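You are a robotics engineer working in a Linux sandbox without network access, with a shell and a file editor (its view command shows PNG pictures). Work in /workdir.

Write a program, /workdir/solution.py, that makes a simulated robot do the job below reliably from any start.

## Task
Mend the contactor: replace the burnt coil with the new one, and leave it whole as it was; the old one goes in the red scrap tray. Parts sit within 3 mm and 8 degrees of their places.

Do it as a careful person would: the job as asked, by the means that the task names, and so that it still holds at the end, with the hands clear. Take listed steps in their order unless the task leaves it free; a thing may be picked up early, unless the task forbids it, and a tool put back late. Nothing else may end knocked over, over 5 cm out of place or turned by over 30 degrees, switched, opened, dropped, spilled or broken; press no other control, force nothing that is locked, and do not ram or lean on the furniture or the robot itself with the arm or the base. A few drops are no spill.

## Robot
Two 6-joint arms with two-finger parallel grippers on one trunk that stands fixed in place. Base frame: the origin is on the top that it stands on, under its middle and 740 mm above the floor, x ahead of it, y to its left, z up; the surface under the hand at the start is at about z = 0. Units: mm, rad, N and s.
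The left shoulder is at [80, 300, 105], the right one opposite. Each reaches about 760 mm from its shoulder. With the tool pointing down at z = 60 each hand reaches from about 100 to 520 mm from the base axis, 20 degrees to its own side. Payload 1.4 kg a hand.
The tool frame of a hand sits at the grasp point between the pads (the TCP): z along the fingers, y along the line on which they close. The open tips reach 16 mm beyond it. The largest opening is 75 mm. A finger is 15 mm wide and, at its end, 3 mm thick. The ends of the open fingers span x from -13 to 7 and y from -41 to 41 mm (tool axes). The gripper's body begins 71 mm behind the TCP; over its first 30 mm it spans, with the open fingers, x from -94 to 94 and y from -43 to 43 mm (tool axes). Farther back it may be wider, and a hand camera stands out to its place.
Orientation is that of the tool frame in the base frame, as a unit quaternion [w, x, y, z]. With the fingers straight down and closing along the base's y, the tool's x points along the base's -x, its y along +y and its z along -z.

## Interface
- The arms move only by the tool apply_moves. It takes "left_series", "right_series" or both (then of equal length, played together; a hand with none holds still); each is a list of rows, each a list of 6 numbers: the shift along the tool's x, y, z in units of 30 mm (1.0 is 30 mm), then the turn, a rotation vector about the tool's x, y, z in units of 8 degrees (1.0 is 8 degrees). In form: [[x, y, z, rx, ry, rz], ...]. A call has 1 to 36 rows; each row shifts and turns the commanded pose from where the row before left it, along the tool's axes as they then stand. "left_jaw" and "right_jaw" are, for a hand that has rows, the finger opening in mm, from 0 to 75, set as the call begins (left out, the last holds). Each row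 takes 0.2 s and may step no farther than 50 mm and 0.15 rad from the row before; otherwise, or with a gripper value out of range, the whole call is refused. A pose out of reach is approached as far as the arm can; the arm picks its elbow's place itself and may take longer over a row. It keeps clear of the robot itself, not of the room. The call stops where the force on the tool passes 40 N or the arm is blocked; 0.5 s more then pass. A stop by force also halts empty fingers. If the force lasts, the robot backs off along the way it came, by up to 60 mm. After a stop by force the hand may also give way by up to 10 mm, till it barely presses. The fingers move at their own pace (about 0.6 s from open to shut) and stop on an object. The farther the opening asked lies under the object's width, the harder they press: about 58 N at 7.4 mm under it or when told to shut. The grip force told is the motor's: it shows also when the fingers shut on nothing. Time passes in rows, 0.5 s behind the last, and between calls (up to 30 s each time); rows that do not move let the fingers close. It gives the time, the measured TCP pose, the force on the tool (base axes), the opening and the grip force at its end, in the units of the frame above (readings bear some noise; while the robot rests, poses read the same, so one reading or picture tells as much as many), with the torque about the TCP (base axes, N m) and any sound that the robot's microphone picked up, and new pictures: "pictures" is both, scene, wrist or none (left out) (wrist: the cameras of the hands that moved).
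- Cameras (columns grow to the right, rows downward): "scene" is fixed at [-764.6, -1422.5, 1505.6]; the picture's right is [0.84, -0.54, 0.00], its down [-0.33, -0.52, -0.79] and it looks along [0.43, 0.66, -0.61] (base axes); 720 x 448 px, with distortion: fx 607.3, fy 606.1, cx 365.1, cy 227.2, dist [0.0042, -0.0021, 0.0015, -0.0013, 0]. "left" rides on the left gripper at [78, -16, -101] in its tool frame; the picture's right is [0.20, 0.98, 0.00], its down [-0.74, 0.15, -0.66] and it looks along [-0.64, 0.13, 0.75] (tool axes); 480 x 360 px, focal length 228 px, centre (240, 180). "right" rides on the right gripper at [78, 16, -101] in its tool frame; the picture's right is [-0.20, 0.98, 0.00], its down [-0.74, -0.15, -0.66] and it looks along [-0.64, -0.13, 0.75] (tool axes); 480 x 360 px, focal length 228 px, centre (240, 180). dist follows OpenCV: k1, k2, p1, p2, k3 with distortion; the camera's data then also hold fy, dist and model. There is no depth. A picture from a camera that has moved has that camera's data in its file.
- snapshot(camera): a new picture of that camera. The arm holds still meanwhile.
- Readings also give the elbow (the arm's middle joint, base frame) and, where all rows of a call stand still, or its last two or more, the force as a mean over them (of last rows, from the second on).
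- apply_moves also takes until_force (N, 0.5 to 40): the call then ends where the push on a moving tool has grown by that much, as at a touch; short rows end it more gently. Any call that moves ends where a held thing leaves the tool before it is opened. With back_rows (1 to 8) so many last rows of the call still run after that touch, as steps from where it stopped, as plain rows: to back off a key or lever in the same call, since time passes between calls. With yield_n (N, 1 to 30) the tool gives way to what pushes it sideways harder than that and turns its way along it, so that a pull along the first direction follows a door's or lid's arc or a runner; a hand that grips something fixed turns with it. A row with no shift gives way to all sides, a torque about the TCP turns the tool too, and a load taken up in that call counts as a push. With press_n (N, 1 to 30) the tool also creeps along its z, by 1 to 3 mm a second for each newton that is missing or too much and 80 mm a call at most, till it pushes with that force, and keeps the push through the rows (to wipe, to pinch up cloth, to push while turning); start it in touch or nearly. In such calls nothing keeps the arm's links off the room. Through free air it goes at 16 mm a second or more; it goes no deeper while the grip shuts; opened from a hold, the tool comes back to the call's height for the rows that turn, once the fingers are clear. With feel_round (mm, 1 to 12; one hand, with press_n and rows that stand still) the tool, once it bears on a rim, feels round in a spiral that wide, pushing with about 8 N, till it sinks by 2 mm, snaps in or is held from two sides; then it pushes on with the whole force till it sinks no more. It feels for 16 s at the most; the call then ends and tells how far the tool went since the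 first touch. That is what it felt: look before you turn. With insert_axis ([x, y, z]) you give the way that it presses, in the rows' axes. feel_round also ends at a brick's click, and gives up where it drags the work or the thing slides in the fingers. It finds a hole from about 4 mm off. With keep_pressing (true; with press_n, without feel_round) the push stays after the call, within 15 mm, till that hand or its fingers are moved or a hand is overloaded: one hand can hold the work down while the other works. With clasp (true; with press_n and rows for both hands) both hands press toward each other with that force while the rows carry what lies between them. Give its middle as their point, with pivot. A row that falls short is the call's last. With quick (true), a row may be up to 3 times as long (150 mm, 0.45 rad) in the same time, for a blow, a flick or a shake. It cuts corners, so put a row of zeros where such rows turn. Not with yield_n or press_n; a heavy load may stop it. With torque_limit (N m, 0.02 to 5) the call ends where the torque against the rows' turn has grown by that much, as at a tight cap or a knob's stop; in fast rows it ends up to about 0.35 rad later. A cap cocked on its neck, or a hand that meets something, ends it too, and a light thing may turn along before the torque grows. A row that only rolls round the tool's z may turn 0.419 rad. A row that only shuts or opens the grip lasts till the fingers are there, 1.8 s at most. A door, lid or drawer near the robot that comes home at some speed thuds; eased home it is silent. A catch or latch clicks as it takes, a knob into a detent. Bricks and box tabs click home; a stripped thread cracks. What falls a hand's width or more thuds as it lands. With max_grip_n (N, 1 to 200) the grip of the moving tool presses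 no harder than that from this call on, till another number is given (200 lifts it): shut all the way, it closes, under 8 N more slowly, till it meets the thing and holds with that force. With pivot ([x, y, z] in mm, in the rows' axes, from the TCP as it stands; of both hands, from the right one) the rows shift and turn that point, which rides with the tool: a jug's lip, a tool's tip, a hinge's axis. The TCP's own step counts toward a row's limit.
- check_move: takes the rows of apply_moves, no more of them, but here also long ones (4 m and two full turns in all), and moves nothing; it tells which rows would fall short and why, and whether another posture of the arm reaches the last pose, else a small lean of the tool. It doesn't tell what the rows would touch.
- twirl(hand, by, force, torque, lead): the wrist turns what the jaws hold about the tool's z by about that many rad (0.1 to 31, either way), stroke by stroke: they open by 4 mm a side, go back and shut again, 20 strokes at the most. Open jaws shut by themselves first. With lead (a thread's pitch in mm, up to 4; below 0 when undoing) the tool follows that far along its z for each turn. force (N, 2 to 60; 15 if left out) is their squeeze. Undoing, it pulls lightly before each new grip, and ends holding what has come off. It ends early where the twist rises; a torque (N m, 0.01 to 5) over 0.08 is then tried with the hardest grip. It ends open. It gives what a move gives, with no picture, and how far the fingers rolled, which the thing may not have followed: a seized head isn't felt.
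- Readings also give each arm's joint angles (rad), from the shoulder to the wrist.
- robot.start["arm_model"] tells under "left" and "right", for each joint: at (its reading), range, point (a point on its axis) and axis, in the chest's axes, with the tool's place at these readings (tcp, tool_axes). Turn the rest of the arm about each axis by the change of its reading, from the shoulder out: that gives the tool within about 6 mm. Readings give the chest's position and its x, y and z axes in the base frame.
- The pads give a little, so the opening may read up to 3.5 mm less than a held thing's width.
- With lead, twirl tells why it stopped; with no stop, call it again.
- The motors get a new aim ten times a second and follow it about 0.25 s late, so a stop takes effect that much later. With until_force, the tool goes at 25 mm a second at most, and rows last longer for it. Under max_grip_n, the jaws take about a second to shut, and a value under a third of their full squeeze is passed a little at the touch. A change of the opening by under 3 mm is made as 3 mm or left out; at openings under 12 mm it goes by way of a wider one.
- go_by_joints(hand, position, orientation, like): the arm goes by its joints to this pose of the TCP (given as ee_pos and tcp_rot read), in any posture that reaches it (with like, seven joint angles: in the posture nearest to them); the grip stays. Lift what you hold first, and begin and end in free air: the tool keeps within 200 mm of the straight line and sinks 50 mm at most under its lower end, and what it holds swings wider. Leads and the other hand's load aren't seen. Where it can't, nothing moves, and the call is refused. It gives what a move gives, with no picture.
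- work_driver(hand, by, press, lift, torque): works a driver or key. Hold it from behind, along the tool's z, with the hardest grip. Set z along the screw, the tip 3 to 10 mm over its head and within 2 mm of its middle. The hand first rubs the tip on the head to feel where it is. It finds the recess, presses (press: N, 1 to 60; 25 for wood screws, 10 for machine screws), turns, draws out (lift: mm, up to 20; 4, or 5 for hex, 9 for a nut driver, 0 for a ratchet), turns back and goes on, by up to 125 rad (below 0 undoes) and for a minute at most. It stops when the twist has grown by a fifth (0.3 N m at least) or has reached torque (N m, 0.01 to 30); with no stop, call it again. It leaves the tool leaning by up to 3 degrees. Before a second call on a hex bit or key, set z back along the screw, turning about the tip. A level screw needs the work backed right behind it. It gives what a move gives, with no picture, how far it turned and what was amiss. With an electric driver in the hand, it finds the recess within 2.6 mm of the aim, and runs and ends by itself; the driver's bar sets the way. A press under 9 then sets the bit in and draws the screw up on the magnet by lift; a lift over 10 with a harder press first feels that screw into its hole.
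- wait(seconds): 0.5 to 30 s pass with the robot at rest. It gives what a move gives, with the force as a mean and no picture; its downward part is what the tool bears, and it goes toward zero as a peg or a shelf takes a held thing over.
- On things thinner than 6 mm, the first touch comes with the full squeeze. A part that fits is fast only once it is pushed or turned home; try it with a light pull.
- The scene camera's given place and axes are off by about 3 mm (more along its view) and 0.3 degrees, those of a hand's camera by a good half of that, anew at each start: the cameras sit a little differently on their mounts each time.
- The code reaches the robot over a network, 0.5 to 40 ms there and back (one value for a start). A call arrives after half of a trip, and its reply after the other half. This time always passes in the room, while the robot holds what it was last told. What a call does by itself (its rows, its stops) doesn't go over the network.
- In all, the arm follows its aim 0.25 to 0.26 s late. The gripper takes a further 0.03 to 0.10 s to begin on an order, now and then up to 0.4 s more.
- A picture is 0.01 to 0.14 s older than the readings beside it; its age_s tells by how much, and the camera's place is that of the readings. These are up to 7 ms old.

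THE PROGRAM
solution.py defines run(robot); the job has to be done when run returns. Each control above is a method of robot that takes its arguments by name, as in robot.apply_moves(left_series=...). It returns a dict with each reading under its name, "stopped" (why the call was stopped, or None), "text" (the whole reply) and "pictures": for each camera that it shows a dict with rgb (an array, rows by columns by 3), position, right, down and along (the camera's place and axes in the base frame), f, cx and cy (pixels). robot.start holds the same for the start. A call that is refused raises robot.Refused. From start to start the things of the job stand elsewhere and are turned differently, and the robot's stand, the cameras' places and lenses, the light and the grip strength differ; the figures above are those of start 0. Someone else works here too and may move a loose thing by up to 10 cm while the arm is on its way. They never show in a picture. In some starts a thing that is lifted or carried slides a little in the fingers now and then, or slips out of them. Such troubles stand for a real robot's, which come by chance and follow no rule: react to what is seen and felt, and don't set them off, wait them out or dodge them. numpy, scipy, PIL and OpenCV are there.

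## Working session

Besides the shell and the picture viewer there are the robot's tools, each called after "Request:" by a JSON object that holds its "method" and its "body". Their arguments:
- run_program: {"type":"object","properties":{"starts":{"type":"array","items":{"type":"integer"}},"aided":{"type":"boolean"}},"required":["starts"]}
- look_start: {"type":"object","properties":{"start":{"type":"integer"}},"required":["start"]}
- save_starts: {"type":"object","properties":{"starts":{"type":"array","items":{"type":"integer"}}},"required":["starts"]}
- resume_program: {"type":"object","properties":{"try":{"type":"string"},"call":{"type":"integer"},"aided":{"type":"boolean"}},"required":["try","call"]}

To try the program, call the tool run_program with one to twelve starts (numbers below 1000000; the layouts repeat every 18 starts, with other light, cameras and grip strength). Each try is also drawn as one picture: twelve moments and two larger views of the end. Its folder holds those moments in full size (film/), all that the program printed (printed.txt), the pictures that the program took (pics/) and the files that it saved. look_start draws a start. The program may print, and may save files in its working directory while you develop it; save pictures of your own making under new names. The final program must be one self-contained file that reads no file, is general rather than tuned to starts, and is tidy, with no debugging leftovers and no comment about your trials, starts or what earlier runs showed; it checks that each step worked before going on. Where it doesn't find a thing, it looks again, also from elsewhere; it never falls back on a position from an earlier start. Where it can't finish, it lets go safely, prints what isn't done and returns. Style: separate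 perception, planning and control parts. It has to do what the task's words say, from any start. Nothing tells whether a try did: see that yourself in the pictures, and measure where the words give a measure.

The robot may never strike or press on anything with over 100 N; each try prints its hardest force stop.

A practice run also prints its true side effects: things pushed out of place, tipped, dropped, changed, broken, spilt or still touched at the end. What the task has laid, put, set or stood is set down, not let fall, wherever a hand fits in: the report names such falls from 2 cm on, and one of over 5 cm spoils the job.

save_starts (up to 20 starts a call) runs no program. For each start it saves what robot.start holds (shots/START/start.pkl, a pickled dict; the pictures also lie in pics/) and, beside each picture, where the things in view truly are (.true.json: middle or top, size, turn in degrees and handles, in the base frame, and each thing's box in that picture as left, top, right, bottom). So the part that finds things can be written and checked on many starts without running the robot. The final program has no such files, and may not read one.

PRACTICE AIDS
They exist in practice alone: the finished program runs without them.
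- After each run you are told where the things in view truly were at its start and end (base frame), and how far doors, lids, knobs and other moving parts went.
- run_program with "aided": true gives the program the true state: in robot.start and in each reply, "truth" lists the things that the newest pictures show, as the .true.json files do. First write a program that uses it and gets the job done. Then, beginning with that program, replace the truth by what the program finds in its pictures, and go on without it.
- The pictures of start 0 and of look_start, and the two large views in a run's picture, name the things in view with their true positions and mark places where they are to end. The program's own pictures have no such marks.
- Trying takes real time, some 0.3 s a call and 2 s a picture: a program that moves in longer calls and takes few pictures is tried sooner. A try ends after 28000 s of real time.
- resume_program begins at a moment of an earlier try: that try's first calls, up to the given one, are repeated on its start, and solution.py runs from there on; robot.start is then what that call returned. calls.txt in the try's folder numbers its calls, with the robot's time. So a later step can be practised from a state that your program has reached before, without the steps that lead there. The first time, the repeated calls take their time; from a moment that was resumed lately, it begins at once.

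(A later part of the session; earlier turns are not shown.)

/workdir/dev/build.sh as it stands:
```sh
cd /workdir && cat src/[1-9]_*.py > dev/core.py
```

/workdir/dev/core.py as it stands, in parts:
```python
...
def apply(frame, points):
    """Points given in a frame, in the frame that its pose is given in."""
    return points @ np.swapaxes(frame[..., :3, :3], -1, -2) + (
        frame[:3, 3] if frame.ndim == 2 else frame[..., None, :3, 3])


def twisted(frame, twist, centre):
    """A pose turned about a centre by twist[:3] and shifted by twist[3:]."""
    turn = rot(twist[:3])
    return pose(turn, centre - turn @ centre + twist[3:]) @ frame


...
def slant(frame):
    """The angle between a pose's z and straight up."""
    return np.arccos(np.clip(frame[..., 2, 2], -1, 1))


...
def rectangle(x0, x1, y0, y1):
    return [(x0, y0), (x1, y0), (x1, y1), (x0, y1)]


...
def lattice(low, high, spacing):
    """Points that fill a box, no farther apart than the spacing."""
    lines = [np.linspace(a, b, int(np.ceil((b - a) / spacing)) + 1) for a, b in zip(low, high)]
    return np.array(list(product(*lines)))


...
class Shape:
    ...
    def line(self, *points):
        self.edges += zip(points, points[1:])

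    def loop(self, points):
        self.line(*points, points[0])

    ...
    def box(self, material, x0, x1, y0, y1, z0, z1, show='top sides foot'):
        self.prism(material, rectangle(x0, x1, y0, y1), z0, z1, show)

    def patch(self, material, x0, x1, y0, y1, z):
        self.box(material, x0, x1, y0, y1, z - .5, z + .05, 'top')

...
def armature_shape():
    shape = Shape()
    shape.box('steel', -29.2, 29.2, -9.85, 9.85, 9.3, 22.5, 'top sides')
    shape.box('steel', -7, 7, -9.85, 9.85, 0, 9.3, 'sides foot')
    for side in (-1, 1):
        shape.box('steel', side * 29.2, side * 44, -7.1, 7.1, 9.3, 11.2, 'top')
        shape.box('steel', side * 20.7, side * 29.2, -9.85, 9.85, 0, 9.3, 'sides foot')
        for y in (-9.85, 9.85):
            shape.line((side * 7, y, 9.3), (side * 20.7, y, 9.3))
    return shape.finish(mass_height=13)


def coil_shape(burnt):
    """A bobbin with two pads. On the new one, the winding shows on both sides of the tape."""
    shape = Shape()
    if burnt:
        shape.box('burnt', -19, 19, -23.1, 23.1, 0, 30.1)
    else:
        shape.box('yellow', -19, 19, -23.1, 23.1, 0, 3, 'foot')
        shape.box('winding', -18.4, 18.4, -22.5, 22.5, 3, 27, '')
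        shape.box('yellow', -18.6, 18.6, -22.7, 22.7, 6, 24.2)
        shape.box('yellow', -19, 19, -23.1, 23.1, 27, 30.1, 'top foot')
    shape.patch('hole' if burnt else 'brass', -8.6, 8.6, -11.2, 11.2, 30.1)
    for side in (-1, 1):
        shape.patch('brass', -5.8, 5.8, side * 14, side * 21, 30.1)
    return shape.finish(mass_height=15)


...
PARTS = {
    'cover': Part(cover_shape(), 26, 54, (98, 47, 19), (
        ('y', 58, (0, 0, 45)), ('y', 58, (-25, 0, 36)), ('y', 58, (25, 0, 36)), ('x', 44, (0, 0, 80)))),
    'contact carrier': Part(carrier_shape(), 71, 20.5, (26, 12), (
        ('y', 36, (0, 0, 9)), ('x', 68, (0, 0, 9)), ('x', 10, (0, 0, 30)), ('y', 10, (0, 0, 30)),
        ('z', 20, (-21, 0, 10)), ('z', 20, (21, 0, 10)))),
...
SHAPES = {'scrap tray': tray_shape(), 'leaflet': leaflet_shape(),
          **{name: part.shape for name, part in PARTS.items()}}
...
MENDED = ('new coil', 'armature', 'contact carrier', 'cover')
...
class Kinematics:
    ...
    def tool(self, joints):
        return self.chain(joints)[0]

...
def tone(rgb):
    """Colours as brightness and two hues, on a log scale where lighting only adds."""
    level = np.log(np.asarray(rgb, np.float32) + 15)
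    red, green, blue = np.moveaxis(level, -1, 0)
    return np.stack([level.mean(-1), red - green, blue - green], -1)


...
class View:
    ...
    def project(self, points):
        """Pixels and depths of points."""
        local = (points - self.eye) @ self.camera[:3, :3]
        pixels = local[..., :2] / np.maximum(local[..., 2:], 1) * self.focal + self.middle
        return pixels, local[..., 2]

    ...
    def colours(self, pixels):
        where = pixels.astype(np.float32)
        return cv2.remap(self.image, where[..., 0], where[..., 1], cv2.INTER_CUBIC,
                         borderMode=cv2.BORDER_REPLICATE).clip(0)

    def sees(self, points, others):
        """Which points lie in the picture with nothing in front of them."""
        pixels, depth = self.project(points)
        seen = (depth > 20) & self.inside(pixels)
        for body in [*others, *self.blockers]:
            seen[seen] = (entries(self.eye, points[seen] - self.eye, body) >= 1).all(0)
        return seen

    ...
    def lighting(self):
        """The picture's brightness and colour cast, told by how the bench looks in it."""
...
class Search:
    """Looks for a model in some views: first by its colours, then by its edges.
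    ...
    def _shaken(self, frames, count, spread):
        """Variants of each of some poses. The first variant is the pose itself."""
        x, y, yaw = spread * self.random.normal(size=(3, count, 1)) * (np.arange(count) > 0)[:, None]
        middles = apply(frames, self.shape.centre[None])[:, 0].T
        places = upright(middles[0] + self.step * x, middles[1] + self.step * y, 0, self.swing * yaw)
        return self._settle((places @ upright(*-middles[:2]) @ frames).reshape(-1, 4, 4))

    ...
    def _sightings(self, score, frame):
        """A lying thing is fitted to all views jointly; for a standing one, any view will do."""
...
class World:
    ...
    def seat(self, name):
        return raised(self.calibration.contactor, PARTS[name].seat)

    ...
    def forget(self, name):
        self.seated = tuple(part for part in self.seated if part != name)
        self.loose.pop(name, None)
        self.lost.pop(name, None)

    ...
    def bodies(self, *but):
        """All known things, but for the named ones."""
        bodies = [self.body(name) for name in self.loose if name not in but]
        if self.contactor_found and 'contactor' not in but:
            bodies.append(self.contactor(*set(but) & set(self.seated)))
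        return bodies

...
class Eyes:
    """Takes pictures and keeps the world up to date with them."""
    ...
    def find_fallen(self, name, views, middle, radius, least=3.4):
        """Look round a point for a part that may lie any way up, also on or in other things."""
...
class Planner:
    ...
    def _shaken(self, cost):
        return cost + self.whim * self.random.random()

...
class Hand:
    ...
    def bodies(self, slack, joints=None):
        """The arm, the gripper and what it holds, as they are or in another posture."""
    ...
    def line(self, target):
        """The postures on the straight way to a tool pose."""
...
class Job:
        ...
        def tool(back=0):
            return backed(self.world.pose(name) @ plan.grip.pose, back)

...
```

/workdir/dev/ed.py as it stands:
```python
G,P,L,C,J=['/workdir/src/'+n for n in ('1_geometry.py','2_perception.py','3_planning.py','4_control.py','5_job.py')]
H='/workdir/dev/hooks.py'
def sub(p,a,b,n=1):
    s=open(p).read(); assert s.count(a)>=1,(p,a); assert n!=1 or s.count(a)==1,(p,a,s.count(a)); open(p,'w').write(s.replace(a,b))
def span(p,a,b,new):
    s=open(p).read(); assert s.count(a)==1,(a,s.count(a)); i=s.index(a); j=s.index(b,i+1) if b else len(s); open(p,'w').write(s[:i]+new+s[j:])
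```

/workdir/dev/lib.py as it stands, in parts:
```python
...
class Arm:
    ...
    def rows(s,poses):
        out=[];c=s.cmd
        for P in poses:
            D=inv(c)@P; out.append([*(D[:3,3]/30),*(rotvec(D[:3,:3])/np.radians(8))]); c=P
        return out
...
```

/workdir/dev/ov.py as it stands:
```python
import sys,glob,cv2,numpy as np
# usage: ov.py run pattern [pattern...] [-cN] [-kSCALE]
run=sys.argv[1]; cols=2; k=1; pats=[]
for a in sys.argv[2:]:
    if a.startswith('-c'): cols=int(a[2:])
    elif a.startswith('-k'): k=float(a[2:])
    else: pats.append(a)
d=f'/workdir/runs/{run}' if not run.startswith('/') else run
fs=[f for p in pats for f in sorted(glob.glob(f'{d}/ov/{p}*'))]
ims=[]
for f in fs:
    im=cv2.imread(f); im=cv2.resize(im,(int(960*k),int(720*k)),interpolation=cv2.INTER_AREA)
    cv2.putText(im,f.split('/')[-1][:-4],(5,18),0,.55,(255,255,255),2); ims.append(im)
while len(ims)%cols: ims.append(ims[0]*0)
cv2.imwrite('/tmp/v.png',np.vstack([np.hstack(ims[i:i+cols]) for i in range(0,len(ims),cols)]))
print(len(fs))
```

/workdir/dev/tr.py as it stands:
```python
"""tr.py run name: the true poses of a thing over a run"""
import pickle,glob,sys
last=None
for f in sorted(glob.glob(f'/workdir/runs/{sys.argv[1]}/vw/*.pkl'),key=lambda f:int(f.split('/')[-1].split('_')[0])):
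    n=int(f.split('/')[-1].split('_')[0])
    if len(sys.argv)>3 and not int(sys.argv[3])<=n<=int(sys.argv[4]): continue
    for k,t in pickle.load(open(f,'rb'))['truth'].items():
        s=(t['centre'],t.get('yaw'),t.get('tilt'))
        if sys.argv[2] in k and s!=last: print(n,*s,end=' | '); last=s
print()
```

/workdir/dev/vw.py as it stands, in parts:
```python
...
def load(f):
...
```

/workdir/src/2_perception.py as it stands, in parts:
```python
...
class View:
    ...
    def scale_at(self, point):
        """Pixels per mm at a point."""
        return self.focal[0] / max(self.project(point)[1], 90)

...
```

View /tmp/v.png

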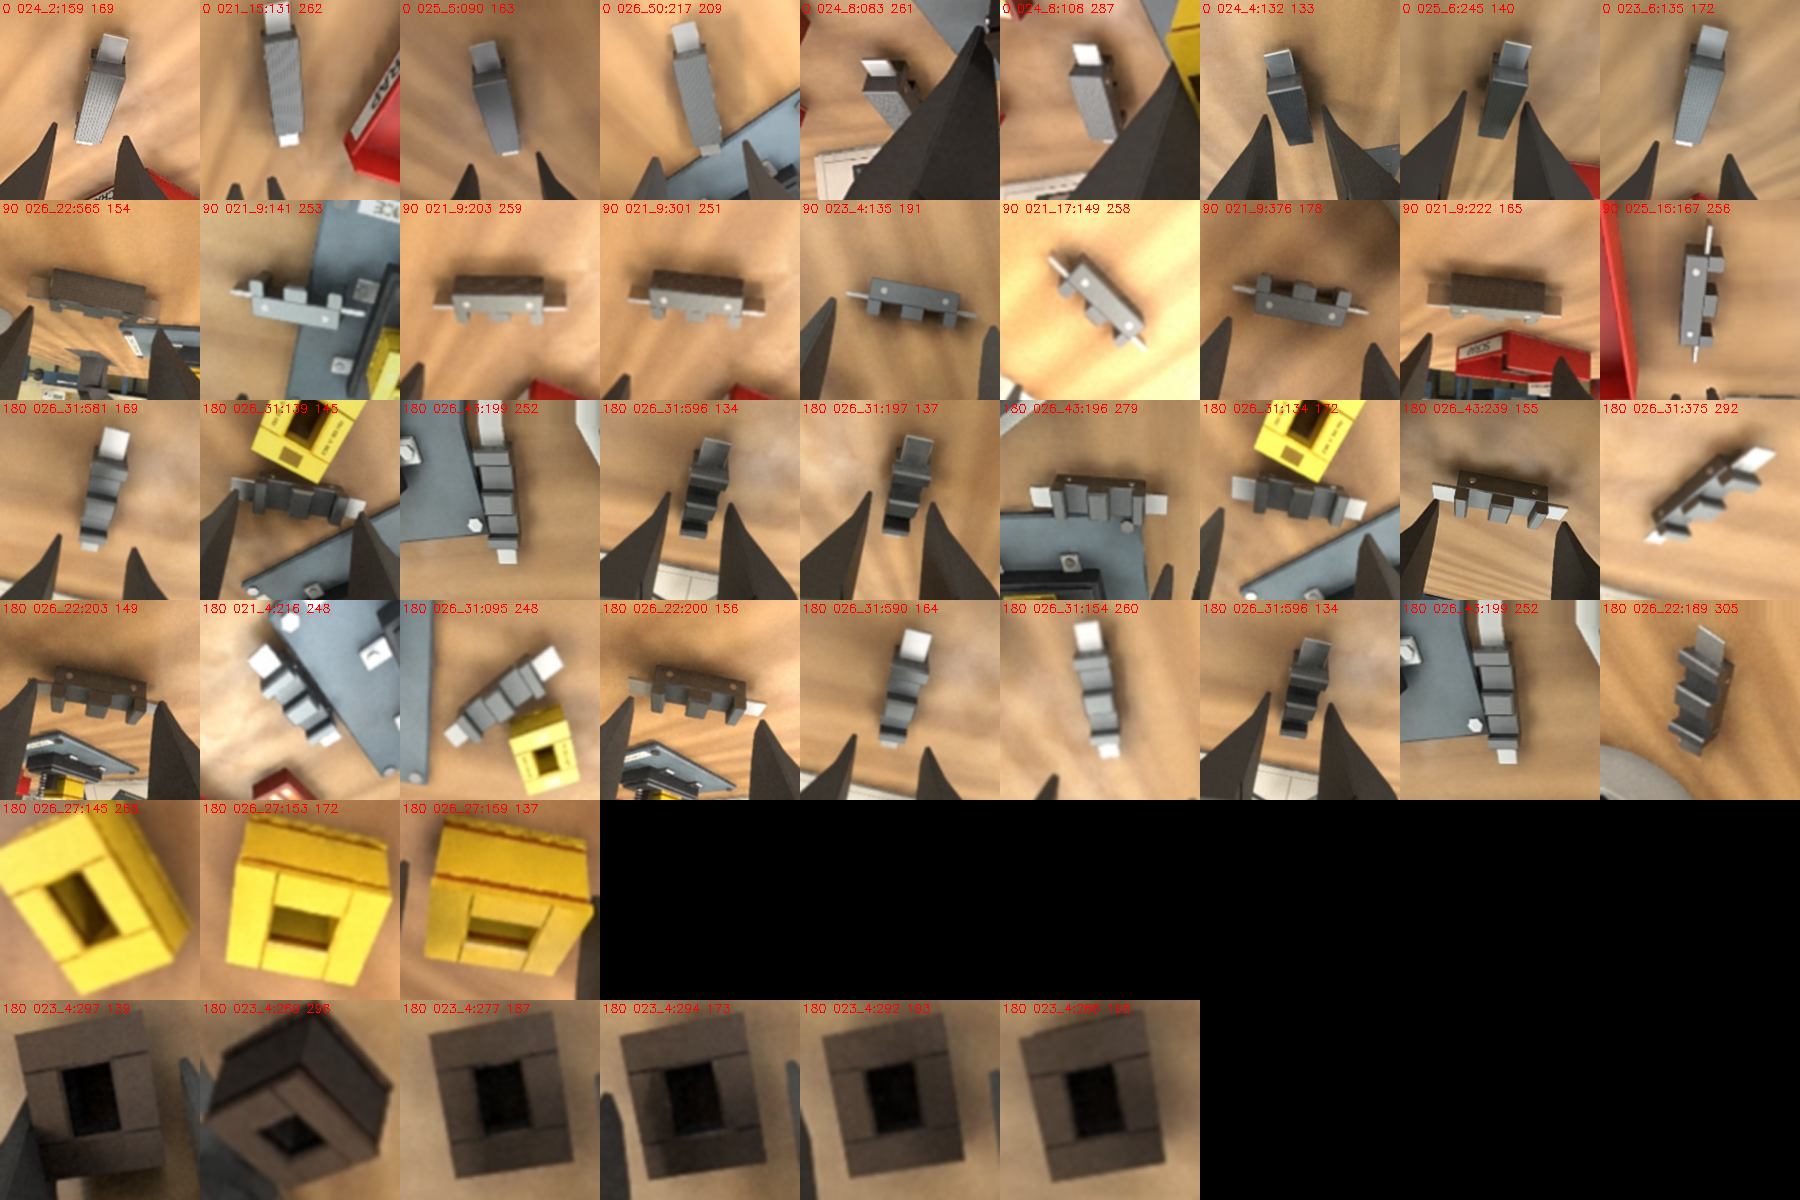

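```bash
cd /workdir/dev && export OMP_NUM_THREADS=1 OPENBLAS_NUM_THREADS=1 && python tr.py 026_start27 'new coil' | cut -c1-600; cat > t.py <<'E'
from ed import *
sub(G,'''        for y in (-9.85, 9.85):
            shape.line((side * 7, y, 9.3), (side * 20.7, y, 9.3))
''','''        shape.loop([(x, y, 9.3) for x, y in rectangle(side * 7, side * 20.7, -9.85, 9.85)])
''')
sub(G,'''    shape.patch('hole' if burnt else 'brass', -8.6, 8.6, -11.2, 11.2, 30.1)
''','''    shape.box('hole' if burnt else 'brass', -8.6, 8.6, -11.2, 11.2, -.02, 30.15, 'top foot')
''')
E
python t.py; sh build.sh; cat > sttest.py <<'E'
import pickle,sys,numpy as np,cv2
import core as c, vw
from core import *
S=pickle.load(open('stset.pkl','rb')); rng=np.random.default_rng(0); name=sys.argv[1]; sh=SHAPES[name]; out=[]
for tilt,cnt in ((180,50),(90,40),(0,70)):
    sel=[s for s in S if s[1]==name and abs(s[3].get('tilt',0)-tilt)<10 and s[3]['centre'][2]<26]; k=0
    for i in rng.permutation(len(sel)):
        f,_,ctr,t,dist=sel[i]; v,w,h,_=vw.load(f); w.forget(name)
        if not v.sees(ctr[None],w.bodies())[0]: continue
        e=Eyes(None,w,{})
        if not e.find_fallen(name,[v],ctr,20,2.8): continue
        out.append((f,tilt,dist,w.loose[name])); k+=1
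        if k==cnt: break
pickle.dump(out,open(f'stpose_{name[0]}.pkl','wb'))
import collections
print(name,collections.Counter((t,int(round(np.degrees(slant(T))/90)*90)) for f,t,d,T in out))
E
python sttest.py armature & python sttest.py 'new coil'; wait
```

```text
5 [295.0, 204.0, 15.0] -98.0 0 | 136 [292.0, 205.0, 44.0] -99.0 1 | 145 [202.0, 191.0, 15.0] -51.0 180 | 162 [199.0, 193.0, 43.0] -51.0 179 | 164 [300.0, 52.0, 93.0] -90.0 179 | 167 [300.0, 50.0, 72.0] -90.0 179 | 172 [301.0, 50.0, 46.0] -90.0 180 | 
new coil Counter({(0, 0): 69, (180, 0): 3, (0, 90): 1})
armature Counter({(0, 0): 70, (90, 90): 40, (180, 0): 21, (180, 90): 7, (180, 180): 5})
```

```bash
cd /workdir/dev && export OMP_NUM_THREADS=1 OPENBLAS_NUM_THREADS=1 && cat > sttest2.py <<'E'
import pickle,sys,numpy as np,cv2
import core as c, vw
from core import *
name=sys.argv[1]; sh=SHAPES[name]; out=[]
for f,tilt,dist,T in pickle.load(open(f'stpose_{name[0]}.pkl','rb')):
    v,w,h,_=vw.load(f); w.forget(name)
    ground=[b._replace(slack=0) for b in w.bodies(name,'leaflet')]
    S=Search([v],sh,[],ground); row={}
    for k in range(4):
        F=twisted(T,np.r_[k*np.pi/2*T[:3,0],0,0,0],apply(T,sh.centre))
        for fr in S._shaken(F[None],5,.3):
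            s=S._sightings(0,fr)[0]; key=int(round(np.degrees(slant(s.match.pose))/90)*90)
            row.setdefault(key,[]).append((s.score,s.match.quality,s.match.support,s.match.pose))
    out.append((f,tilt,dist,row))
pickle.dump(out,open(f'strows_{name[0]}.pkl','wb'))
E
cat > steval.py <<'E'
import pickle,sys,numpy as np,collections
for n in 'an':
    R=pickle.load(open(f'strows_{n}.pkl','rb'))
    for p0 in (None,0,.1,.15,.2,.25,.3,.35,.4):
        m=(lambda r:r[1]) if p0 is None else (lambda r:(r[1]-p0)*r[2])
        cnt=collections.Counter(); marg={0:[],90:[],180:[]}
        for f,t,d,row in R:
            b={k:max(map(m,v)) for k,v in row.items()}; cnt[(t,max(b,key=b.get))]+=1
            marg[t].append(b.get(t,0)-max(v for k,v in b.items() if k!=t))
        print(n,p0,dict(cnt),{k:np.percentile(v,(0,10,50)).round(2).tolist() for k,v in marg.items() if v})
E
python sttest2.py armature & python sttest2.py 'new coil'; wait; python steval.py
```

```text
a None {(180, 180): 25, (180, 0): 8, (90, 90): 40, (0, 0): 69, (0, 180): 1} {0: [-0.02, 0.09, 0.2], 90: [0.01, 0.05, 0.13], 180: [-0.11, -0.03, 0.05]}
a 0 {(180, 180): 33, (90, 90): 40, (0, 0): 51, (0, 180): 18, (0, 90): 1} {0: [-18.76, -11.34, 5.89], 90: [2.17, 11.32, 18.91], 180: [2.92, 11.02, 21.1]}
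a 0.1 {(180, 180): 33, (90, 90): 40, (0, 0): 57, (0, 180): 12, (0, 90): 1} {0: [-13.63, -6.94, 9.21], 90: [3.04, 11.03, 19.43], 180: [1.69, 8.17, 20.31]}
a 0.15 {(180, 180): 33, (90, 90): 40, (0, 0): 60, (0, 180): 9, (0, 90): 1} {0: [-12.32, -4.65, 10.92], 90: [3.47, 10.87, 19.24], 180: [0.86, 6.54, 18.6]}
a 0.2 {(180, 180): 33, (90, 90): 40, (0, 0): 61, (0, 180): 8, (0, 90): 1} {0: [-11.01, -2.35, 12.73], 90: [3.9, 10.87, 19.47], 180: [0.03, 4.52, 17.89]}
a 0.25 {(180, 180): 32, (180, 0): 1, (90, 90): 40, (0, 0): 61, (0, 180): 7, (0, 90): 2} {0: [-9.7, -0.44, 14.51], 90: [3.91, 10.58, 19.64], 180: [-0.8, 2.98, 16.93]}
a 0.3 {(180, 180): 32, (180, 0): 1, (90, 90): 40, (0, 0): 65, (0, 180): 5} {0: [-8.38, 0.68, 16.17], 90: [3.16, 10.43, 18.91], 180: [-1.63, 2.26, 16.0]}
a 0.35 {(180, 180): 30, (180, 0): 3, (90, 90): 40, (0, 0): 66, (0, 180): 4} {0: [-7.08, 2.95, 18.29], 90: [2.41, 10.27, 18.13], 180: [-2.8, 1.62, 12.94]}
a 0.4 {(180, 180): 30, (180, 0): 3, (90, 90): 40, (0, 0): 69, (0, 180): 1} {0: [-5.81, 5.36, 20.29], 90: [1.66, 9.89, 17.96], 180: [-5.92, 0.95, 12.47]}
n None {(180, 180): 2, (180, 0): 1, (0, 0): 67, (0, 180): 2, (0, 90): 1} {0: [-0.07, 0.01, 0.06], 180: [-0.0, -0.0, 0.0]}
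n 0 {(180, 0): 2, (180, 180): 1, (0, 0): 69, (0, 90): 1} {0: [-15.82, 5.03, 23.44], 180: [-13.07, -11.45, -5.0]}
n 0.1 {(180, 0): 2, (180, 180): 1, (0, 0): 69, (0, 90): 1} {0: [-14.24, 5.48, 21.27], 180: [-10.3, -8.49, -1.26]}
n 0.15 {(180, 180): 2, (180, 0): 1, (0, 0): 69, (0, 90): 1} {0: [-13.45, 5.27, 20.18], 180: [-8.92, -7.01, 0.61]}
n 0.2 {(180, 180): 2, (180, 0): 1, (0, 0): 69, (0, 90): 1} {0: [-12.66, 5.25, 19.31], 180: [-7.54, -5.91, 0.59]}
n 0.25 {(180, 180): 2, (180, 0): 1, (0, 0): 69, (0, 90): 1} {0: [-11.87, 5.53, 18.03], 180: [-6.16, -4.87, 0.3]}
n 0.3 {(180, 180): 2, (180, 0): 1, (0, 0): 69, (0, 90): 1} {0: [-11.07, 5.9, 17.13], 180: [-4.77, -3.82, 0.01]}
n 0.35 {(180, 180): 1, (180, 0): 2, (0, 0): 69, (0, 90): 1} {0: [-10.67, 4.83, 15.65], 180: [-3.42, -2.79, -0.27]}
n 0.4 {(180, 180): 1, (180, 0): 2, (0, 0): 69, (0, 90): 1} {0: [-10.55, 4.34, 14.84], 180: [-2.06, -1.76, -0.56]}
```

```bash
cd /workdir/dev && export OMP_NUM_THREADS=1 OPENBLAS_NUM_THREADS=1 && cat > steval2.py <<'E'
import pickle,sys,numpy as np,collections,cv2
import core as c, vw
from core import *
np.set_printoptions(precision=3,suppress=True,linewidth=200)
def pattern(v,sh,T,xm,ys,others):
    z=sh.high[2] if T[2,2]>0 else 0
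    pts=apply(T,np.array([[(x,y,z) for y in ys] for x in np.arange(-xm,xm+1.)]))
    seen=v.sees(pts.reshape(-1,3),others).reshape(pts.shape[:2]).all(0)
    if not seen.any(): return np.nan
    prof=tone(v.colours(v.project(pts[:,seen])[0])).mean(1)
    x=np.linspace(-1,1,len(prof)); A=np.c_[x,x*0+1]
    res=prof-A@np.linalg.lstsq(A,prof,rcond=None)[0]
    return np.linalg.norm(res,axis=1).mean(),np.abs(res[:,0]).mean()
for name,xm,ys in (('armature',24,np.arange(-6,7.)),('new coil',15,(-19,-17.5,-16,16,17.5,19))):
    sh=SHAPES[name]; vals={0:[],180:[]}
    for f,t,d,row in pickle.load(open(f'strows_{name[0]}.pkl','rb')):
        if t==90: continue
        v,w,h,_=vw.load(f); w.forget(name)
        T=max(row.get(0,[])+row.get(180,[]),key=lambda r:r[1])[3]
        p=pattern(v,sh,T,xm,ys,w.bodies())
        if p==p: vals[t].append((*p,f[14:-4]))
    for t in vals:
        for k in (0,1): print(name,t,len(vals[t]),np.sort([x[k] for x in vals[t]])[np.unique(np.r_[0:4,len(vals[t])//2,len(vals[t])-4:len(vals[t])].clip(0,len(vals[t])-1))])
        print(min(vals[t])[2],max(vals[t])[2])
E
python steval2.py
```

```text
armature 0 69 [0.003 0.003 0.004 0.005 0.022 0.076 0.081 0.091 0.142]
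armature 0 69 [0.002 0.002 0.003 0.003 0.022 0.076 0.079 0.091 0.14 ]
026_start34/vw/387_left 021_start9/vw/346_left
armature 180 32 [0.076 0.087 0.099 0.105 0.216 0.295 0.304 0.311 0.348]
armature 180 32 [0.068 0.084 0.096 0.102 0.213 0.295 0.303 0.31  0.347]
026_start31/vw/139_left 021_start4/vw/216_right
new coil 0 69 [0.019 0.02  0.023 0.027 0.149 0.32  0.342 0.353 0.419]
new coil 0 69 [0.005 0.006 0.007 0.008 0.08  0.302 0.312 0.32  0.374]
026_start31/vw/079_left 023_start7/vw/155_right
new coil 180 3 [0.005 0.008 0.026]
new coil 180 3 [0.002 0.004 0.018]
026_start27/vw/145_left 026_start27/vw/159_left
```

```bash
cd /workdir/dev && export OMP_NUM_THREADS=1 OPENBLAS_NUM_THREADS=1 && sed -i 's/vals\[t\].append((\*p,f\[14:-4\]))/vals[t].append((*p,f[14:-4],v,T))/; s/^for name,xm,ys in/rows=[]\nfor name,xm,ys in/' steval2.py && cat >> steval2.py <<'E'
    for t,rev in ((0,name=='armature'),(180,name!='armature')):
        ims=[]
        for p,_,f,v,T in sorted(vals[t],key=lambda x:x[0],reverse=rev)[:9]:
            ctr=apply(T,sh.centre); px=v.project(ctr)[0]; r=int(sh.size*.75*v.scale_at(ctr))
            im=cv2.getRectSubPix(v.image,(2*r,2*r),tuple(map(float,px)))[:,:,::-1]
            im=cv2.resize(im,(200,200),interpolation=cv2.INTER_CUBIC).clip(0,255).astype(np.uint8)
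            z=sh.high[2] if T[2,2]>0 else 0
            for q in v.project(apply(T,np.array([(x,y,z) for x in (-xm,xm) for y in (ys[0],ys[-1])])))[0]:
                cv2.circle(im,tuple(((q-px)*100/r+100).astype(int).tolist()),1,(255,0,255),-1)
            cv2.putText(im,f"{p:.3f} {f.replace('start','').replace('/vw/',':')}",(2,12),0,.4,(0,0,255),1); ims.append(im)
        while len(ims)<9: ims.append(ims[0]*0)
        rows.append(np.hstack(ims))
cv2.imwrite('/tmp/v.png',np.vstack(rows))
E
python steval2.py >/dev/null
```

```text
(no output)
```

View /tmp/v.png

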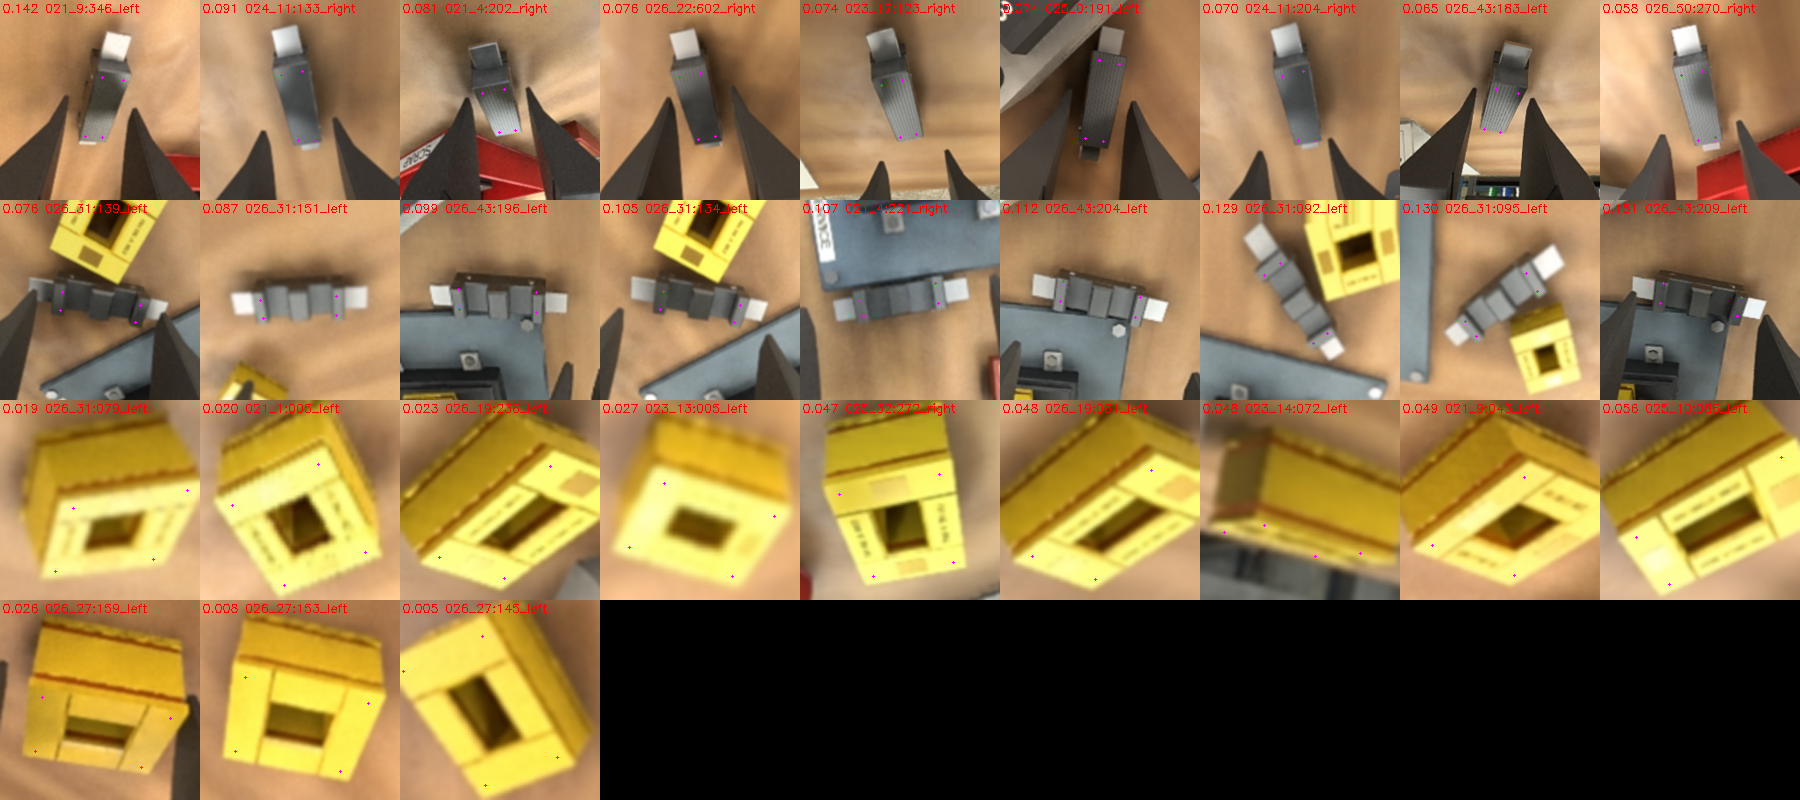

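```bash
cd /workdir/dev && export OMP_NUM_THREADS=1 OPENBLAS_NUM_THREADS=1 && cat > steval3.py <<'E'
import pickle,sys,numpy as np,collections,cv2
import core as c, vw
from core import *
np.set_printoptions(precision=3,suppress=True,linewidth=200)
def profile(v,sh,T,xs,ys,others):
    z=sh.high[2] if T[2,2]>0 else 0
    pts=apply(T,np.array([[(x,y,z) for y in ys] for x in xs]))
    if not v.sees(pts.reshape(-1,3),others).all(): return None
    if abs((v.eye-pts[0,0])@T[:3,2])/np.linalg.norm(v.eye-pts[0,0])<.5: return None
    return tone(v.colours(v.project(pts)[0])).mean(1)
def summ(a):
    a=np.sort(a); return len(a),a[np.unique(np.r_[0:5,len(a)//2,len(a)-5:len(a)].clip(0,len(a)-1))]
for name in ('armature','new coil'):
    sh=SHAPES[name]; vals={0:[],180:[]}; profs=[]
    for f,t,d,row in pickle.load(open(f'strows_{name[0]}.pkl','rb')):
        if t==90: continue
        v,w,h,_=vw.load(f); w.forget(name)
        T=max(row.get(0,[])+row.get(180,[]),key=lambda r:r[1])[3]
        if name=='armature':
            p=profile(v,sh,T,np.arange(-25,25.1,2.5),np.arange(-5,6.),w.bodies())
            if p is not None: vals[t].append((np.abs(np.diff(p[:,0],2)).mean(),np.median(np.abs(np.diff(p[:,0],2)))))
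        else:
            L=[];Pd=[]
            for s in (-1,1):
                p=profile(v,sh,T,s*np.arange(8,20.1,1),np.arange(-8,9.),w.bodies())
                if p is not None:
                    if t==0: profs.append(p[:,0]-p[:,0].max())
                    b=p[:,0]; L.append(min(b[2:5].max(),b[8:11].max())-b[5:8].min())
                p=profile(v,sh,T,np.arange(-14,15.),s*np.arange(16,19.1),w.bodies())
                if p is not None: Pd.append(np.linalg.norm(p[11:18].mean(0)-p[:6].mean(0)/2-p[-6:].mean(0)/2))
            if L and Pd: vals[t].append((np.mean(L),np.mean(Pd),np.mean(L)+np.mean(Pd)/3))
    for t in vals:
        for k in range(len(vals[t][0])): print(name,t,k,*summ([x[k] for x in vals[t]]))
    if profs: print(np.median(profs,0))
E
python steval3.py
```

```text
armature 0 0 57 [0.005 0.005 0.005 0.005 0.006 0.01  0.021 0.025 0.029 0.034 0.046]
armature 0 1 57 [0.003 0.004 0.004 0.004 0.004 0.009 0.019 0.021 0.023 0.027 0.028]
armature 180 0 32 [0.111 0.129 0.136 0.153 0.154 0.214 0.268 0.283 0.303 0.311 0.378]
armature 180 1 32 [0.037 0.039 0.041 0.05  0.058 0.125 0.162 0.167 0.181 0.185 0.356]
new coil 0 0 63 [0.03  0.103 0.138 0.141 0.143 0.245 0.348 0.353 0.36  0.37  0.381]
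new coil 0 1 63 [0.06  0.088 0.119 0.121 0.141 0.367 0.71  0.752 0.757 0.762 1.003]
new coil 0 2 63 [0.086 0.167 0.168 0.177 0.193 0.387 0.557 0.568 0.583 0.636 0.646]
new coil 180 0 3 [-0.     0.003  0.017]
new coil 180 1 3 [0.008 0.016 0.073]
new coil 180 2 3 [0.005 0.005 0.041]
[-0.344 -0.089 -0.015 -0.024 -0.054 -0.221 -0.284 -0.105 -0.029 -0.014 -0.008 -0.115 -0.326]
```

```bash
cd /workdir && dev/lg 026_start43 590 602 170 | grep -E "held|unload|TROUBLE" | head -8; n=$(grep -m1 "no place" runs/026_start31/log.txt | sed -E 's/^\[ *([0-9]+).*/\1/'); dev/lg 026_start31 $((n-6)) $n 170 | grep -E "held|unload|TROUBLE" | head; for r in 26 30; do echo "== $r"; grep -E "INJECT|TROUBLE|locate (cover|scrap)|plan cost" runs/026_start$r/log.txt | sed -E 's/ +/ /g; s/ t ?[0-9.]+\]/]/' | grep -v "no hand" | cut -c1-190 | head; done; python dev/ov.py 026_start26 '*loc_cover' -c1 -k.8; cp /tmp/v.png /tmp/v1.png;  python dev/ov.py 026_start30 '*loc_cover' -c1 -k.8; python -c "
import cv2,numpy as np
cv2.imwrite('/tmp/v.png',np.hstack([cv2.imread('/tmp/v1.png')[:576],cv2.imread('/tmp/v.png')[:576]]))"
```

```text
[590] held contact carrier True q 0.51 n 273 change [ 0.02 -0.02 0. ] [-0.05 0.01 0.08] rel [ 1.6 0.49 79.66] [ 0.5 -0.3 0.38] ERR [ 0.5 0.3 -1.1] yaw 0.4
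[592] held contact carrier True q 0.50 n 273 change [-0.05 -0.02 0.01] [ 0.12 -0.01 -0.09] rel [ 1.9 0.45 80.08] [ 0.57 -0.34 0.34] ERR [ 0.8 0.3 -1.7] yaw 0.3
[596] held contact carrier True q 0.53 n 272 change [ 0.02 -0.09 0.01] [0.01 0. 0.04] rel [ 2.42 0.6 76.73] [ 1.16 -0.43 0.01] ERR [ 0.3 0.2 -1. ] yaw 0.0
[596] TROUBLE Trouble('the contact carrier does not go into its seat')
[599] > unload right
[600] held contact carrier True q 0.52 n 268 change [-0.02 0.06 -0.01] [0.09 0. 0.07] rel [ 2.48 0.15 89.65] [ 0.9 -0.17 0.03] ERR [ 0.4 -0.1 -1.1] yaw 0.0
[600] unloadings [] 0 plans 8.1s
[600] TROUBLE Trouble('there is no place for the contact carrier')
[1019] held contact carrier True q 0.55 n 274 change [ 0.1 -0.09 -0.04] [ 0.03 -0.03 0.04] rel [ 0.12 0.01 76.59] [-0.49 -1.2 0.22] ERR [ 0.7 0.2 -1.2] yaw 0.2
[1019] TROUBLE Trouble('the contact carrier does not go into its seat')
[1022] > unload left
[1023] held contact carrier True q 0.58 n 274 change [-0.2 0.11 0.05] [-0.03 0.06 -0. ] rel [-1.27 1.59 90.07] [-0.24 -0.67 0.25] ERR [ 0.5 -0.3 -1.7] yaw 0.2
[1023] unloadings [] 0 plans 7.1s
[1023] TROUBLE Trouble('there is no place for the contact carrier')
== 26
[ 5] locate scrap tray standing r419 merit 5.9 score 3.11 q 0.65 n 209 [ 461.73 -281.37 -6.13] yaw 44.9 tilt 0.7 up [-0.01 0.01 1. ] ERR [ 7.8 1.5 -6.1] yaw 0.5 3.4s
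[ 5] plan cost 4.6 right w58 grip-tilt 15 bench target [ 313.36 -408.75 0. ] yaw -30.0 tilt 0.0
[ 5] plan cost 5.6 right w58 grip-tilt 5 bench target [ 313.36 -408.75 0. ] yaw -30.0 tilt 0.0
[ 31] INJECT drop cover [ 310.03 -178.32 142.5 ] yaw 24.2 tilt 0.3
[ 33] TROUBLE Trouble('the cover slipped out of the fingers')
[ 42] locate scrap tray standing r129 merit 2.8 score 0.15 q 0.56 n 112 [ 485.25 -314.82 -4.12] yaw 55.1 tilt 0.1 up [-0. 0. 1.] ERR [ 0.6 1.7 -4.1] yaw -0.3 1.9s
[ 42] locate cover fallen r259 merit 4.4 score 3.93 q 0.35 n 438 [ 346.75 -258.53 82.17] yaw 68.0 tilt 72.3 up [-0. 0.95 -0.3 ] ERR [ 1.6 2.8 24.8] yaw -0.4 17.3s
== 30
[ 5] locate scrap tray standing r419 merit 6.8 score 2.46 q 0.95 n 96 [ 221. -370.47 0.22] yaw 0.2 tilt 0.1 up [-0. -0. 1.] ERR [-3.6 -1.6 0.2] yaw -0.5 3.5s
[ 5] plan cost 8.7 right w58 grip-tilt 10 bench target [ 381.37 -369.03 0. ] yaw -30.0 tilt 0.0
[ 5] plan cost 9.2 right w58 grip-tilt 35 bench target [ 381.37 -369.03 0. ] yaw 0.0 tilt 0.0
[ 31] INJECT drop cover [ 354.22 -369.36 242.23] yaw -53.0 tilt 21.3
[ 33] TROUBLE Trouble('the cover slipped out of the fingers')
[ 42] locate scrap tray standing r129 merit 6.7 score 2.88 q 0.79 n 244 [ 212.83 -373.61 -2.97] yaw 0.7 tilt 0.4 up [-0. 0.01 1. ] ERR [-1.7 -4.1 -3. ] yaw 0.1 1.9s
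[ 42] locate cover fallen r259 merit 5.0 score 2.95 q 0.46 n 234 [ 490.77 -537.82 52.9 ] yaw -45.9 tilt 89.8 up [-1. -0. 0.] ERR [ 64.3 -311.9 1. ] yaw -39.5 8.9s
[ 42] plan cost 37.8 right w58 grip-tilt 126 bench target [263.63 158.2 50.05] yaw 90.0 tilt 90.0
[ 42] plan cost 38.4 right w58 grip-tilt 114 bench target [233.63 128.2 50.05] yaw 90.0 tilt 90.0
[ 46] locate cover fallen r61 merit 5.5 score 3.37 q 0.54 n 365 [ 487.71 -563.88 31.58] yaw -95.8 tilt 90.0 up [ 0. -1. -0.] ERR [ 60.9 -339.1 -20.4] yaw 0.5 2.7s
1
2
```

View /tmp/v.png

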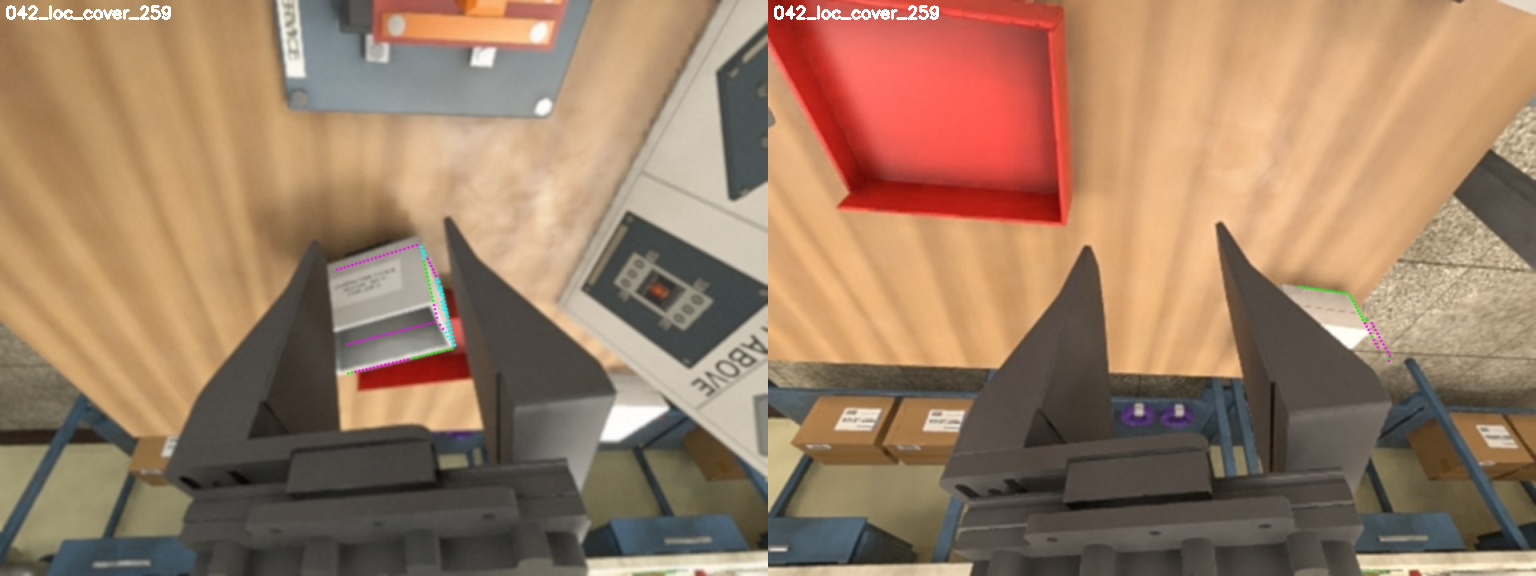

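```bash
cd /workdir && grep -E "INJECT|TROUBLE|locate (armature|contact carrier)|sits " runs/026_start22/log.txt | sed -E 's/ +/ /g; s/ t ?[0-9.]+\]/]/; s/ [0-9.]+s$//' | awk '/INJECT|TROUBLE/{p=1} p' | awk '{n=substr($0,2,3)+0} n>430 && n<790' | cut -c1-170 | head -40; cd dev; python tr.py 026_start22 carrier 600 800 | cut -c1-1500
```

```text
[431] locate armature fallen r30 merit 4.2 score 1.94 q 0.46 n 132 [184.07 49.31 1.2 ] yaw -119.8 tilt 0.2 up [-0. -0. 1.]
[435] sits new coil True q 0.49 n 201 rel [ 0.32 -0.07 0.73] [0.1 0.22 0.18] 
[440] locate armature fallen r30 merit 5.1 score 3.77 q 0.48 n 227 [184.1 49.87 -1.03] yaw 60.0 tilt 1.7 up [-0.03 0. 1. ]
[517] sits armature False q 0.30 n 140 rel [ 0.53 3.53 -0.71] [-0.06 1.05 2.67] ERR [ 4.7 -2.5 -8. ] yaw 1.7
[517] TROUBLE Trouble('the armature does not show where it should')
[529] locate armature fallen r228 merit 5.5 score 3.08 q 0.54 n 301 [244.31 -91.4 85.27] yaw -0.3 tilt 3.7 up [-0.06 -0.03 -1. ] ERR [-0.1 -0.2 0. ] yaw -2.3
[533] locate armature fallen r30 merit 5.7 score 2.99 q 0.57 n 396 [245.34 -90.05 85.75] yaw -178.7 tilt 4.6 up [ 0.08 -0. -1. ] ERR [0.7 0.7 0.5] yaw -0.7
[557] locate armature fallen r30 merit 3.2 score 0.68 q 0.48 n 203 [156.28 41.98 10.73] yaw 156.9 tilt 89.8 up [ 0. 1. -0.] ERR [-0.5 0.5 0.7] yaw -0.2
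[561] locate armature fallen r30 merit 5.7 score 2.36 q 0.61 n 396 [154.95 42.46 9.85] yaw -23.0 tilt 89.2 up [ 0. -1. 0.01] ERR [-1.7 1. 0. ] yaw -0.1
[586] locate armature fallen r30 merit 5.7 score 2.42 q 0.71 n 106 [162.34 55.05 0.72] yaw 120.7 tilt 0.1 up [ 0. -0. 1.] ERR [-0.4 1.3 -0. ] yaw 0.4
[591] sits new coil True q 0.48 n 273 rel [ 0.33 -0.07 0.77] [ 0.32 -0.28 0.14] ERR [-0.7 -0.2 0.8] yaw 0.1
[596] locate armature fallen r30 merit 6.1 score 4.24 q 0.67 n 230 [165.12 54.44 3.81] yaw 120.2 tilt 1.5 up [-0.03 0. 1. ] ERR [2.3 0.8 3.1] yaw -0.1
[622] sits armature True q 0.66 n 119 rel [ 0.58 -1.07 0.72] [-0.36 0.69 0.16] ERR [-0.3 0. 0.5] yaw 0.2
[626] locate contact carrier fallen r38 merit 3.6 score 1.68 q 0.34 n 476 [ 259.5 -282.5 -1.54] yaw 58.0 tilt 0.4 up [-0. -0.01 1. ] ERR [ 8. -5.4 -2.3] yaw -0.2
[633] TROUBLE Trouble('the fingers met something on their way round the contact carrier')
[643] locate contact carrier fallen r237 merit 6.0 score 3.88 q 0.62 n 519 [ 251.65 -277.23 1.23] yaw -121.4 tilt 0.2 up [0. 0. 1.] ERR [ 0.3 -1. 0.5] yaw 0.3
[647] sits armature True q 0.59 n 109 rel [ 0.28 -1.23 0.33] [ 0.4 0.94 -0.52] ERR [-0.5 -0.3 0.1] yaw -0.5
[652] locate contact carrier fallen r38 merit 5.9 score 3.10 q 0.59 n 736 [ 251.73 -276.48 0.39] yaw -121.8 tilt 1.0 up [0.01 0.02 1. ] ERR [ 0.2 -0.1 -0.4] yaw -0.1
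[680] sits contact carrier True q 0.64 n 302 rel [ 1.45 0.01 -0.46] [-0.27 -0.59 0.08] ERR [ 0.3 0.1 -1.2] yaw 0.1
[776] sits cover True q 0.73 n 237 rel [0.28 0.18 0.03] [ 0.16 -0.15 -0.14] ERR [0.2 0.1 0.1] yaw -0.1
[776] TROUBLE Trouble('the contact carrier does not show in the cover')
[786] locate contact carrier fallen r237 merit 1.1 score 0.00 q 0.39 n 28 [ 428.83 -223.59 25.25] yaw -113.6 tilt 57.3 up [ 0. 0.84 -0.54] ERR [ 163.7 -124.7 -76.2] yaw -
602 [250.0, -281.0, 20.0] -33.0 0 | 639 [250.0, -280.0, 20.0] -33.0 0 | 662 [249.0, -281.0, 52.0] -33.0 0 | 664 [248.0, -102.0, 120.0] -90.0 2 | 666 [248.0, -98.0, 121.0] -90.0 1 | 669 [249.0, -101.0, 104.0] -90.0 1 | 671 [249.0, -101.0, 103.0] -90.0 1 | 676 [250.0, -100.0, 91.0] -90.0 0 | 680 [251.0, -100.0, 91.0] -90.0 0 | 718 [250.0, -100.0, 91.0] -90.0 0 | 
```

```bash
cd /workdir/dev && export OMP_NUM_THREADS=1 OPENBLAS_NUM_THREADS=1 && cat > heights.py <<'E'
import pickle,glob,sys,numpy as np,collections
import core as c
from core import *
res=collections.defaultdict(list)
for d in sorted(glob.glob('/workdir/runs/'+sys.argv[1])):
    w,hs=pickle.load(open(d+'/st/10.pkl','rb'))
    for m in pickle.load(open(d+'/moves.pkl','rb')):
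        if not m['load'] or len(m['cmds'])<9: continue
        P=hs[m['side']]['arm'].tool(np.r_[m['c0'][None],m['cmds']])[:,:3,3]
        if np.linalg.norm(P[-1,:2]-P[0,:2])<40: continue
        res[m['load']].append((P[:,2].max()-max(P[0,2],P[-1,2]),P[:,2].mean()-PARTS[m['load']].grip,len(m['cmds'])*.2,d[14:],m['n']))
for k,v in res.items():
    a=np.array([x[:3] for x in v]); print(k,len(v),'over ends',np.percentile(a[:,0],(50,90,100)).round(),'mean foot',np.percentile(a[:,1],(10,50,90)).round(),'secs',np.percentile(a[:,2],(10,50,90)).round(1),[x[3:] for x in sorted(v)[-2:]])
E
python heights.py '02[456]*'
```

```text
cover 103 over ends [ 18.  40. 263.] mean foot [ 80. 111. 144.] secs [1.8 4.  5.8] [('024_start12', 278), ('025_start15', 318)]
contact carrier 66 over ends [18. 25. 49.] mean foot [ 83.  88. 100.] secs [3.1 3.4 4.8] [('025_start20', 208), ('025_start2', 206)]
armature 90 over ends [ 19.  49. 141.] mean foot [ 72.  80. 102.] secs [3.  3.8 6.2] [('026_start36', 87), ('025_start0', 195)]
burnt coil 40 over ends [14. 23. 27.] mean foot [65. 87. 90.] secs [3.2 4.4 4.8] [('024_start11', 169), ('024_start11', 145)]
new coil 39 over ends [20. 25. 68.] mean foot [72. 78. 86.] secs [2.8 3.4 5.6] [('024_start7', 120), ('025_start32', 262)]
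```

```bash
cd /workdir/dev && export OMP_NUM_THREADS=1 OPENBLAS_NUM_THREADS=1 && cat > stem.py <<'E'
import pickle,glob,sys,numpy as np,cv2
import core as c, vw
from core import *
np.set_printoptions(precision=2,suppress=True,linewidth=200)
ims=[]
for f in sorted(glob.glob('/workdir/runs/02[1-9]*/ov/*seated_cover*')):
    run=f.split('/ov')[0]; g=glob.glob(f"{run}/vw/{f.split('/')[-1].split('_')[0]}_*")[0]
    if int(g.split('/')[-1].split('_')[0])<100: continue
    v,w,h,t=vw.load(g)
    if w.seated!=MENDED: continue
    window = apply(w.seat('cover'), lattice((-10, -10, 88), (10, 10, 88), 1))
    _, red, blue = (tone(v.colours(v.project(window[None])[0])) - v.lighting()).T
    s=(red - blue > .45).mean(); px=v.project(window.mean(0))[0]
    im=cv2.resize(cv2.getRectSubPix(v.image,(70,70),tuple(map(float,px)))[:,:,::-1],(200,200),interpolation=cv2.INTER_CUBIC).clip(0,255).astype(np.uint8)
    e=(v.eye-window.mean(0)); ang=np.degrees(np.arccos(e[2]/np.linalg.norm(e)))
    cv2.putText(im,f"{s:.2f} {np.percentile(red-blue,92):.2f} {ang:.0f} {run[14:].replace('start','')}",(2,12),0,.45,(0,255,255),1); ims.append((s,im))
ims.sort(key=lambda x:x[0]); print(len(ims),[round(float(s),2) for s,_ in ims])
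ims=[im for _,im in ims[:14]+ims[-2:]]
cv2.imwrite('/tmp/v.png',np.vstack([np.hstack(ims[:8]),np.hstack(ims[8:16])]))
E
python stem.py
```

```text
46 [0.0, 0.08, 0.24, 0.27, 0.28, 0.29, 0.29, 0.29, 0.29, 0.29, 0.3, 0.3, 0.31, 0.31, 0.32, 0.32, 0.32, 0.33, 0.33, 0.33, 0.33, 0.33, 0.33, 0.34, 0.34, 0.34, 0.34, 0.34, 0.34, 0.35, 0.35, 0.35, 0.35, 0.35, 0.35, 0.36, 0.36, 0.37, 0.37, 0.37, 0.37, 0.37, 0.39, 0.39, 0.39, 0.41]
```

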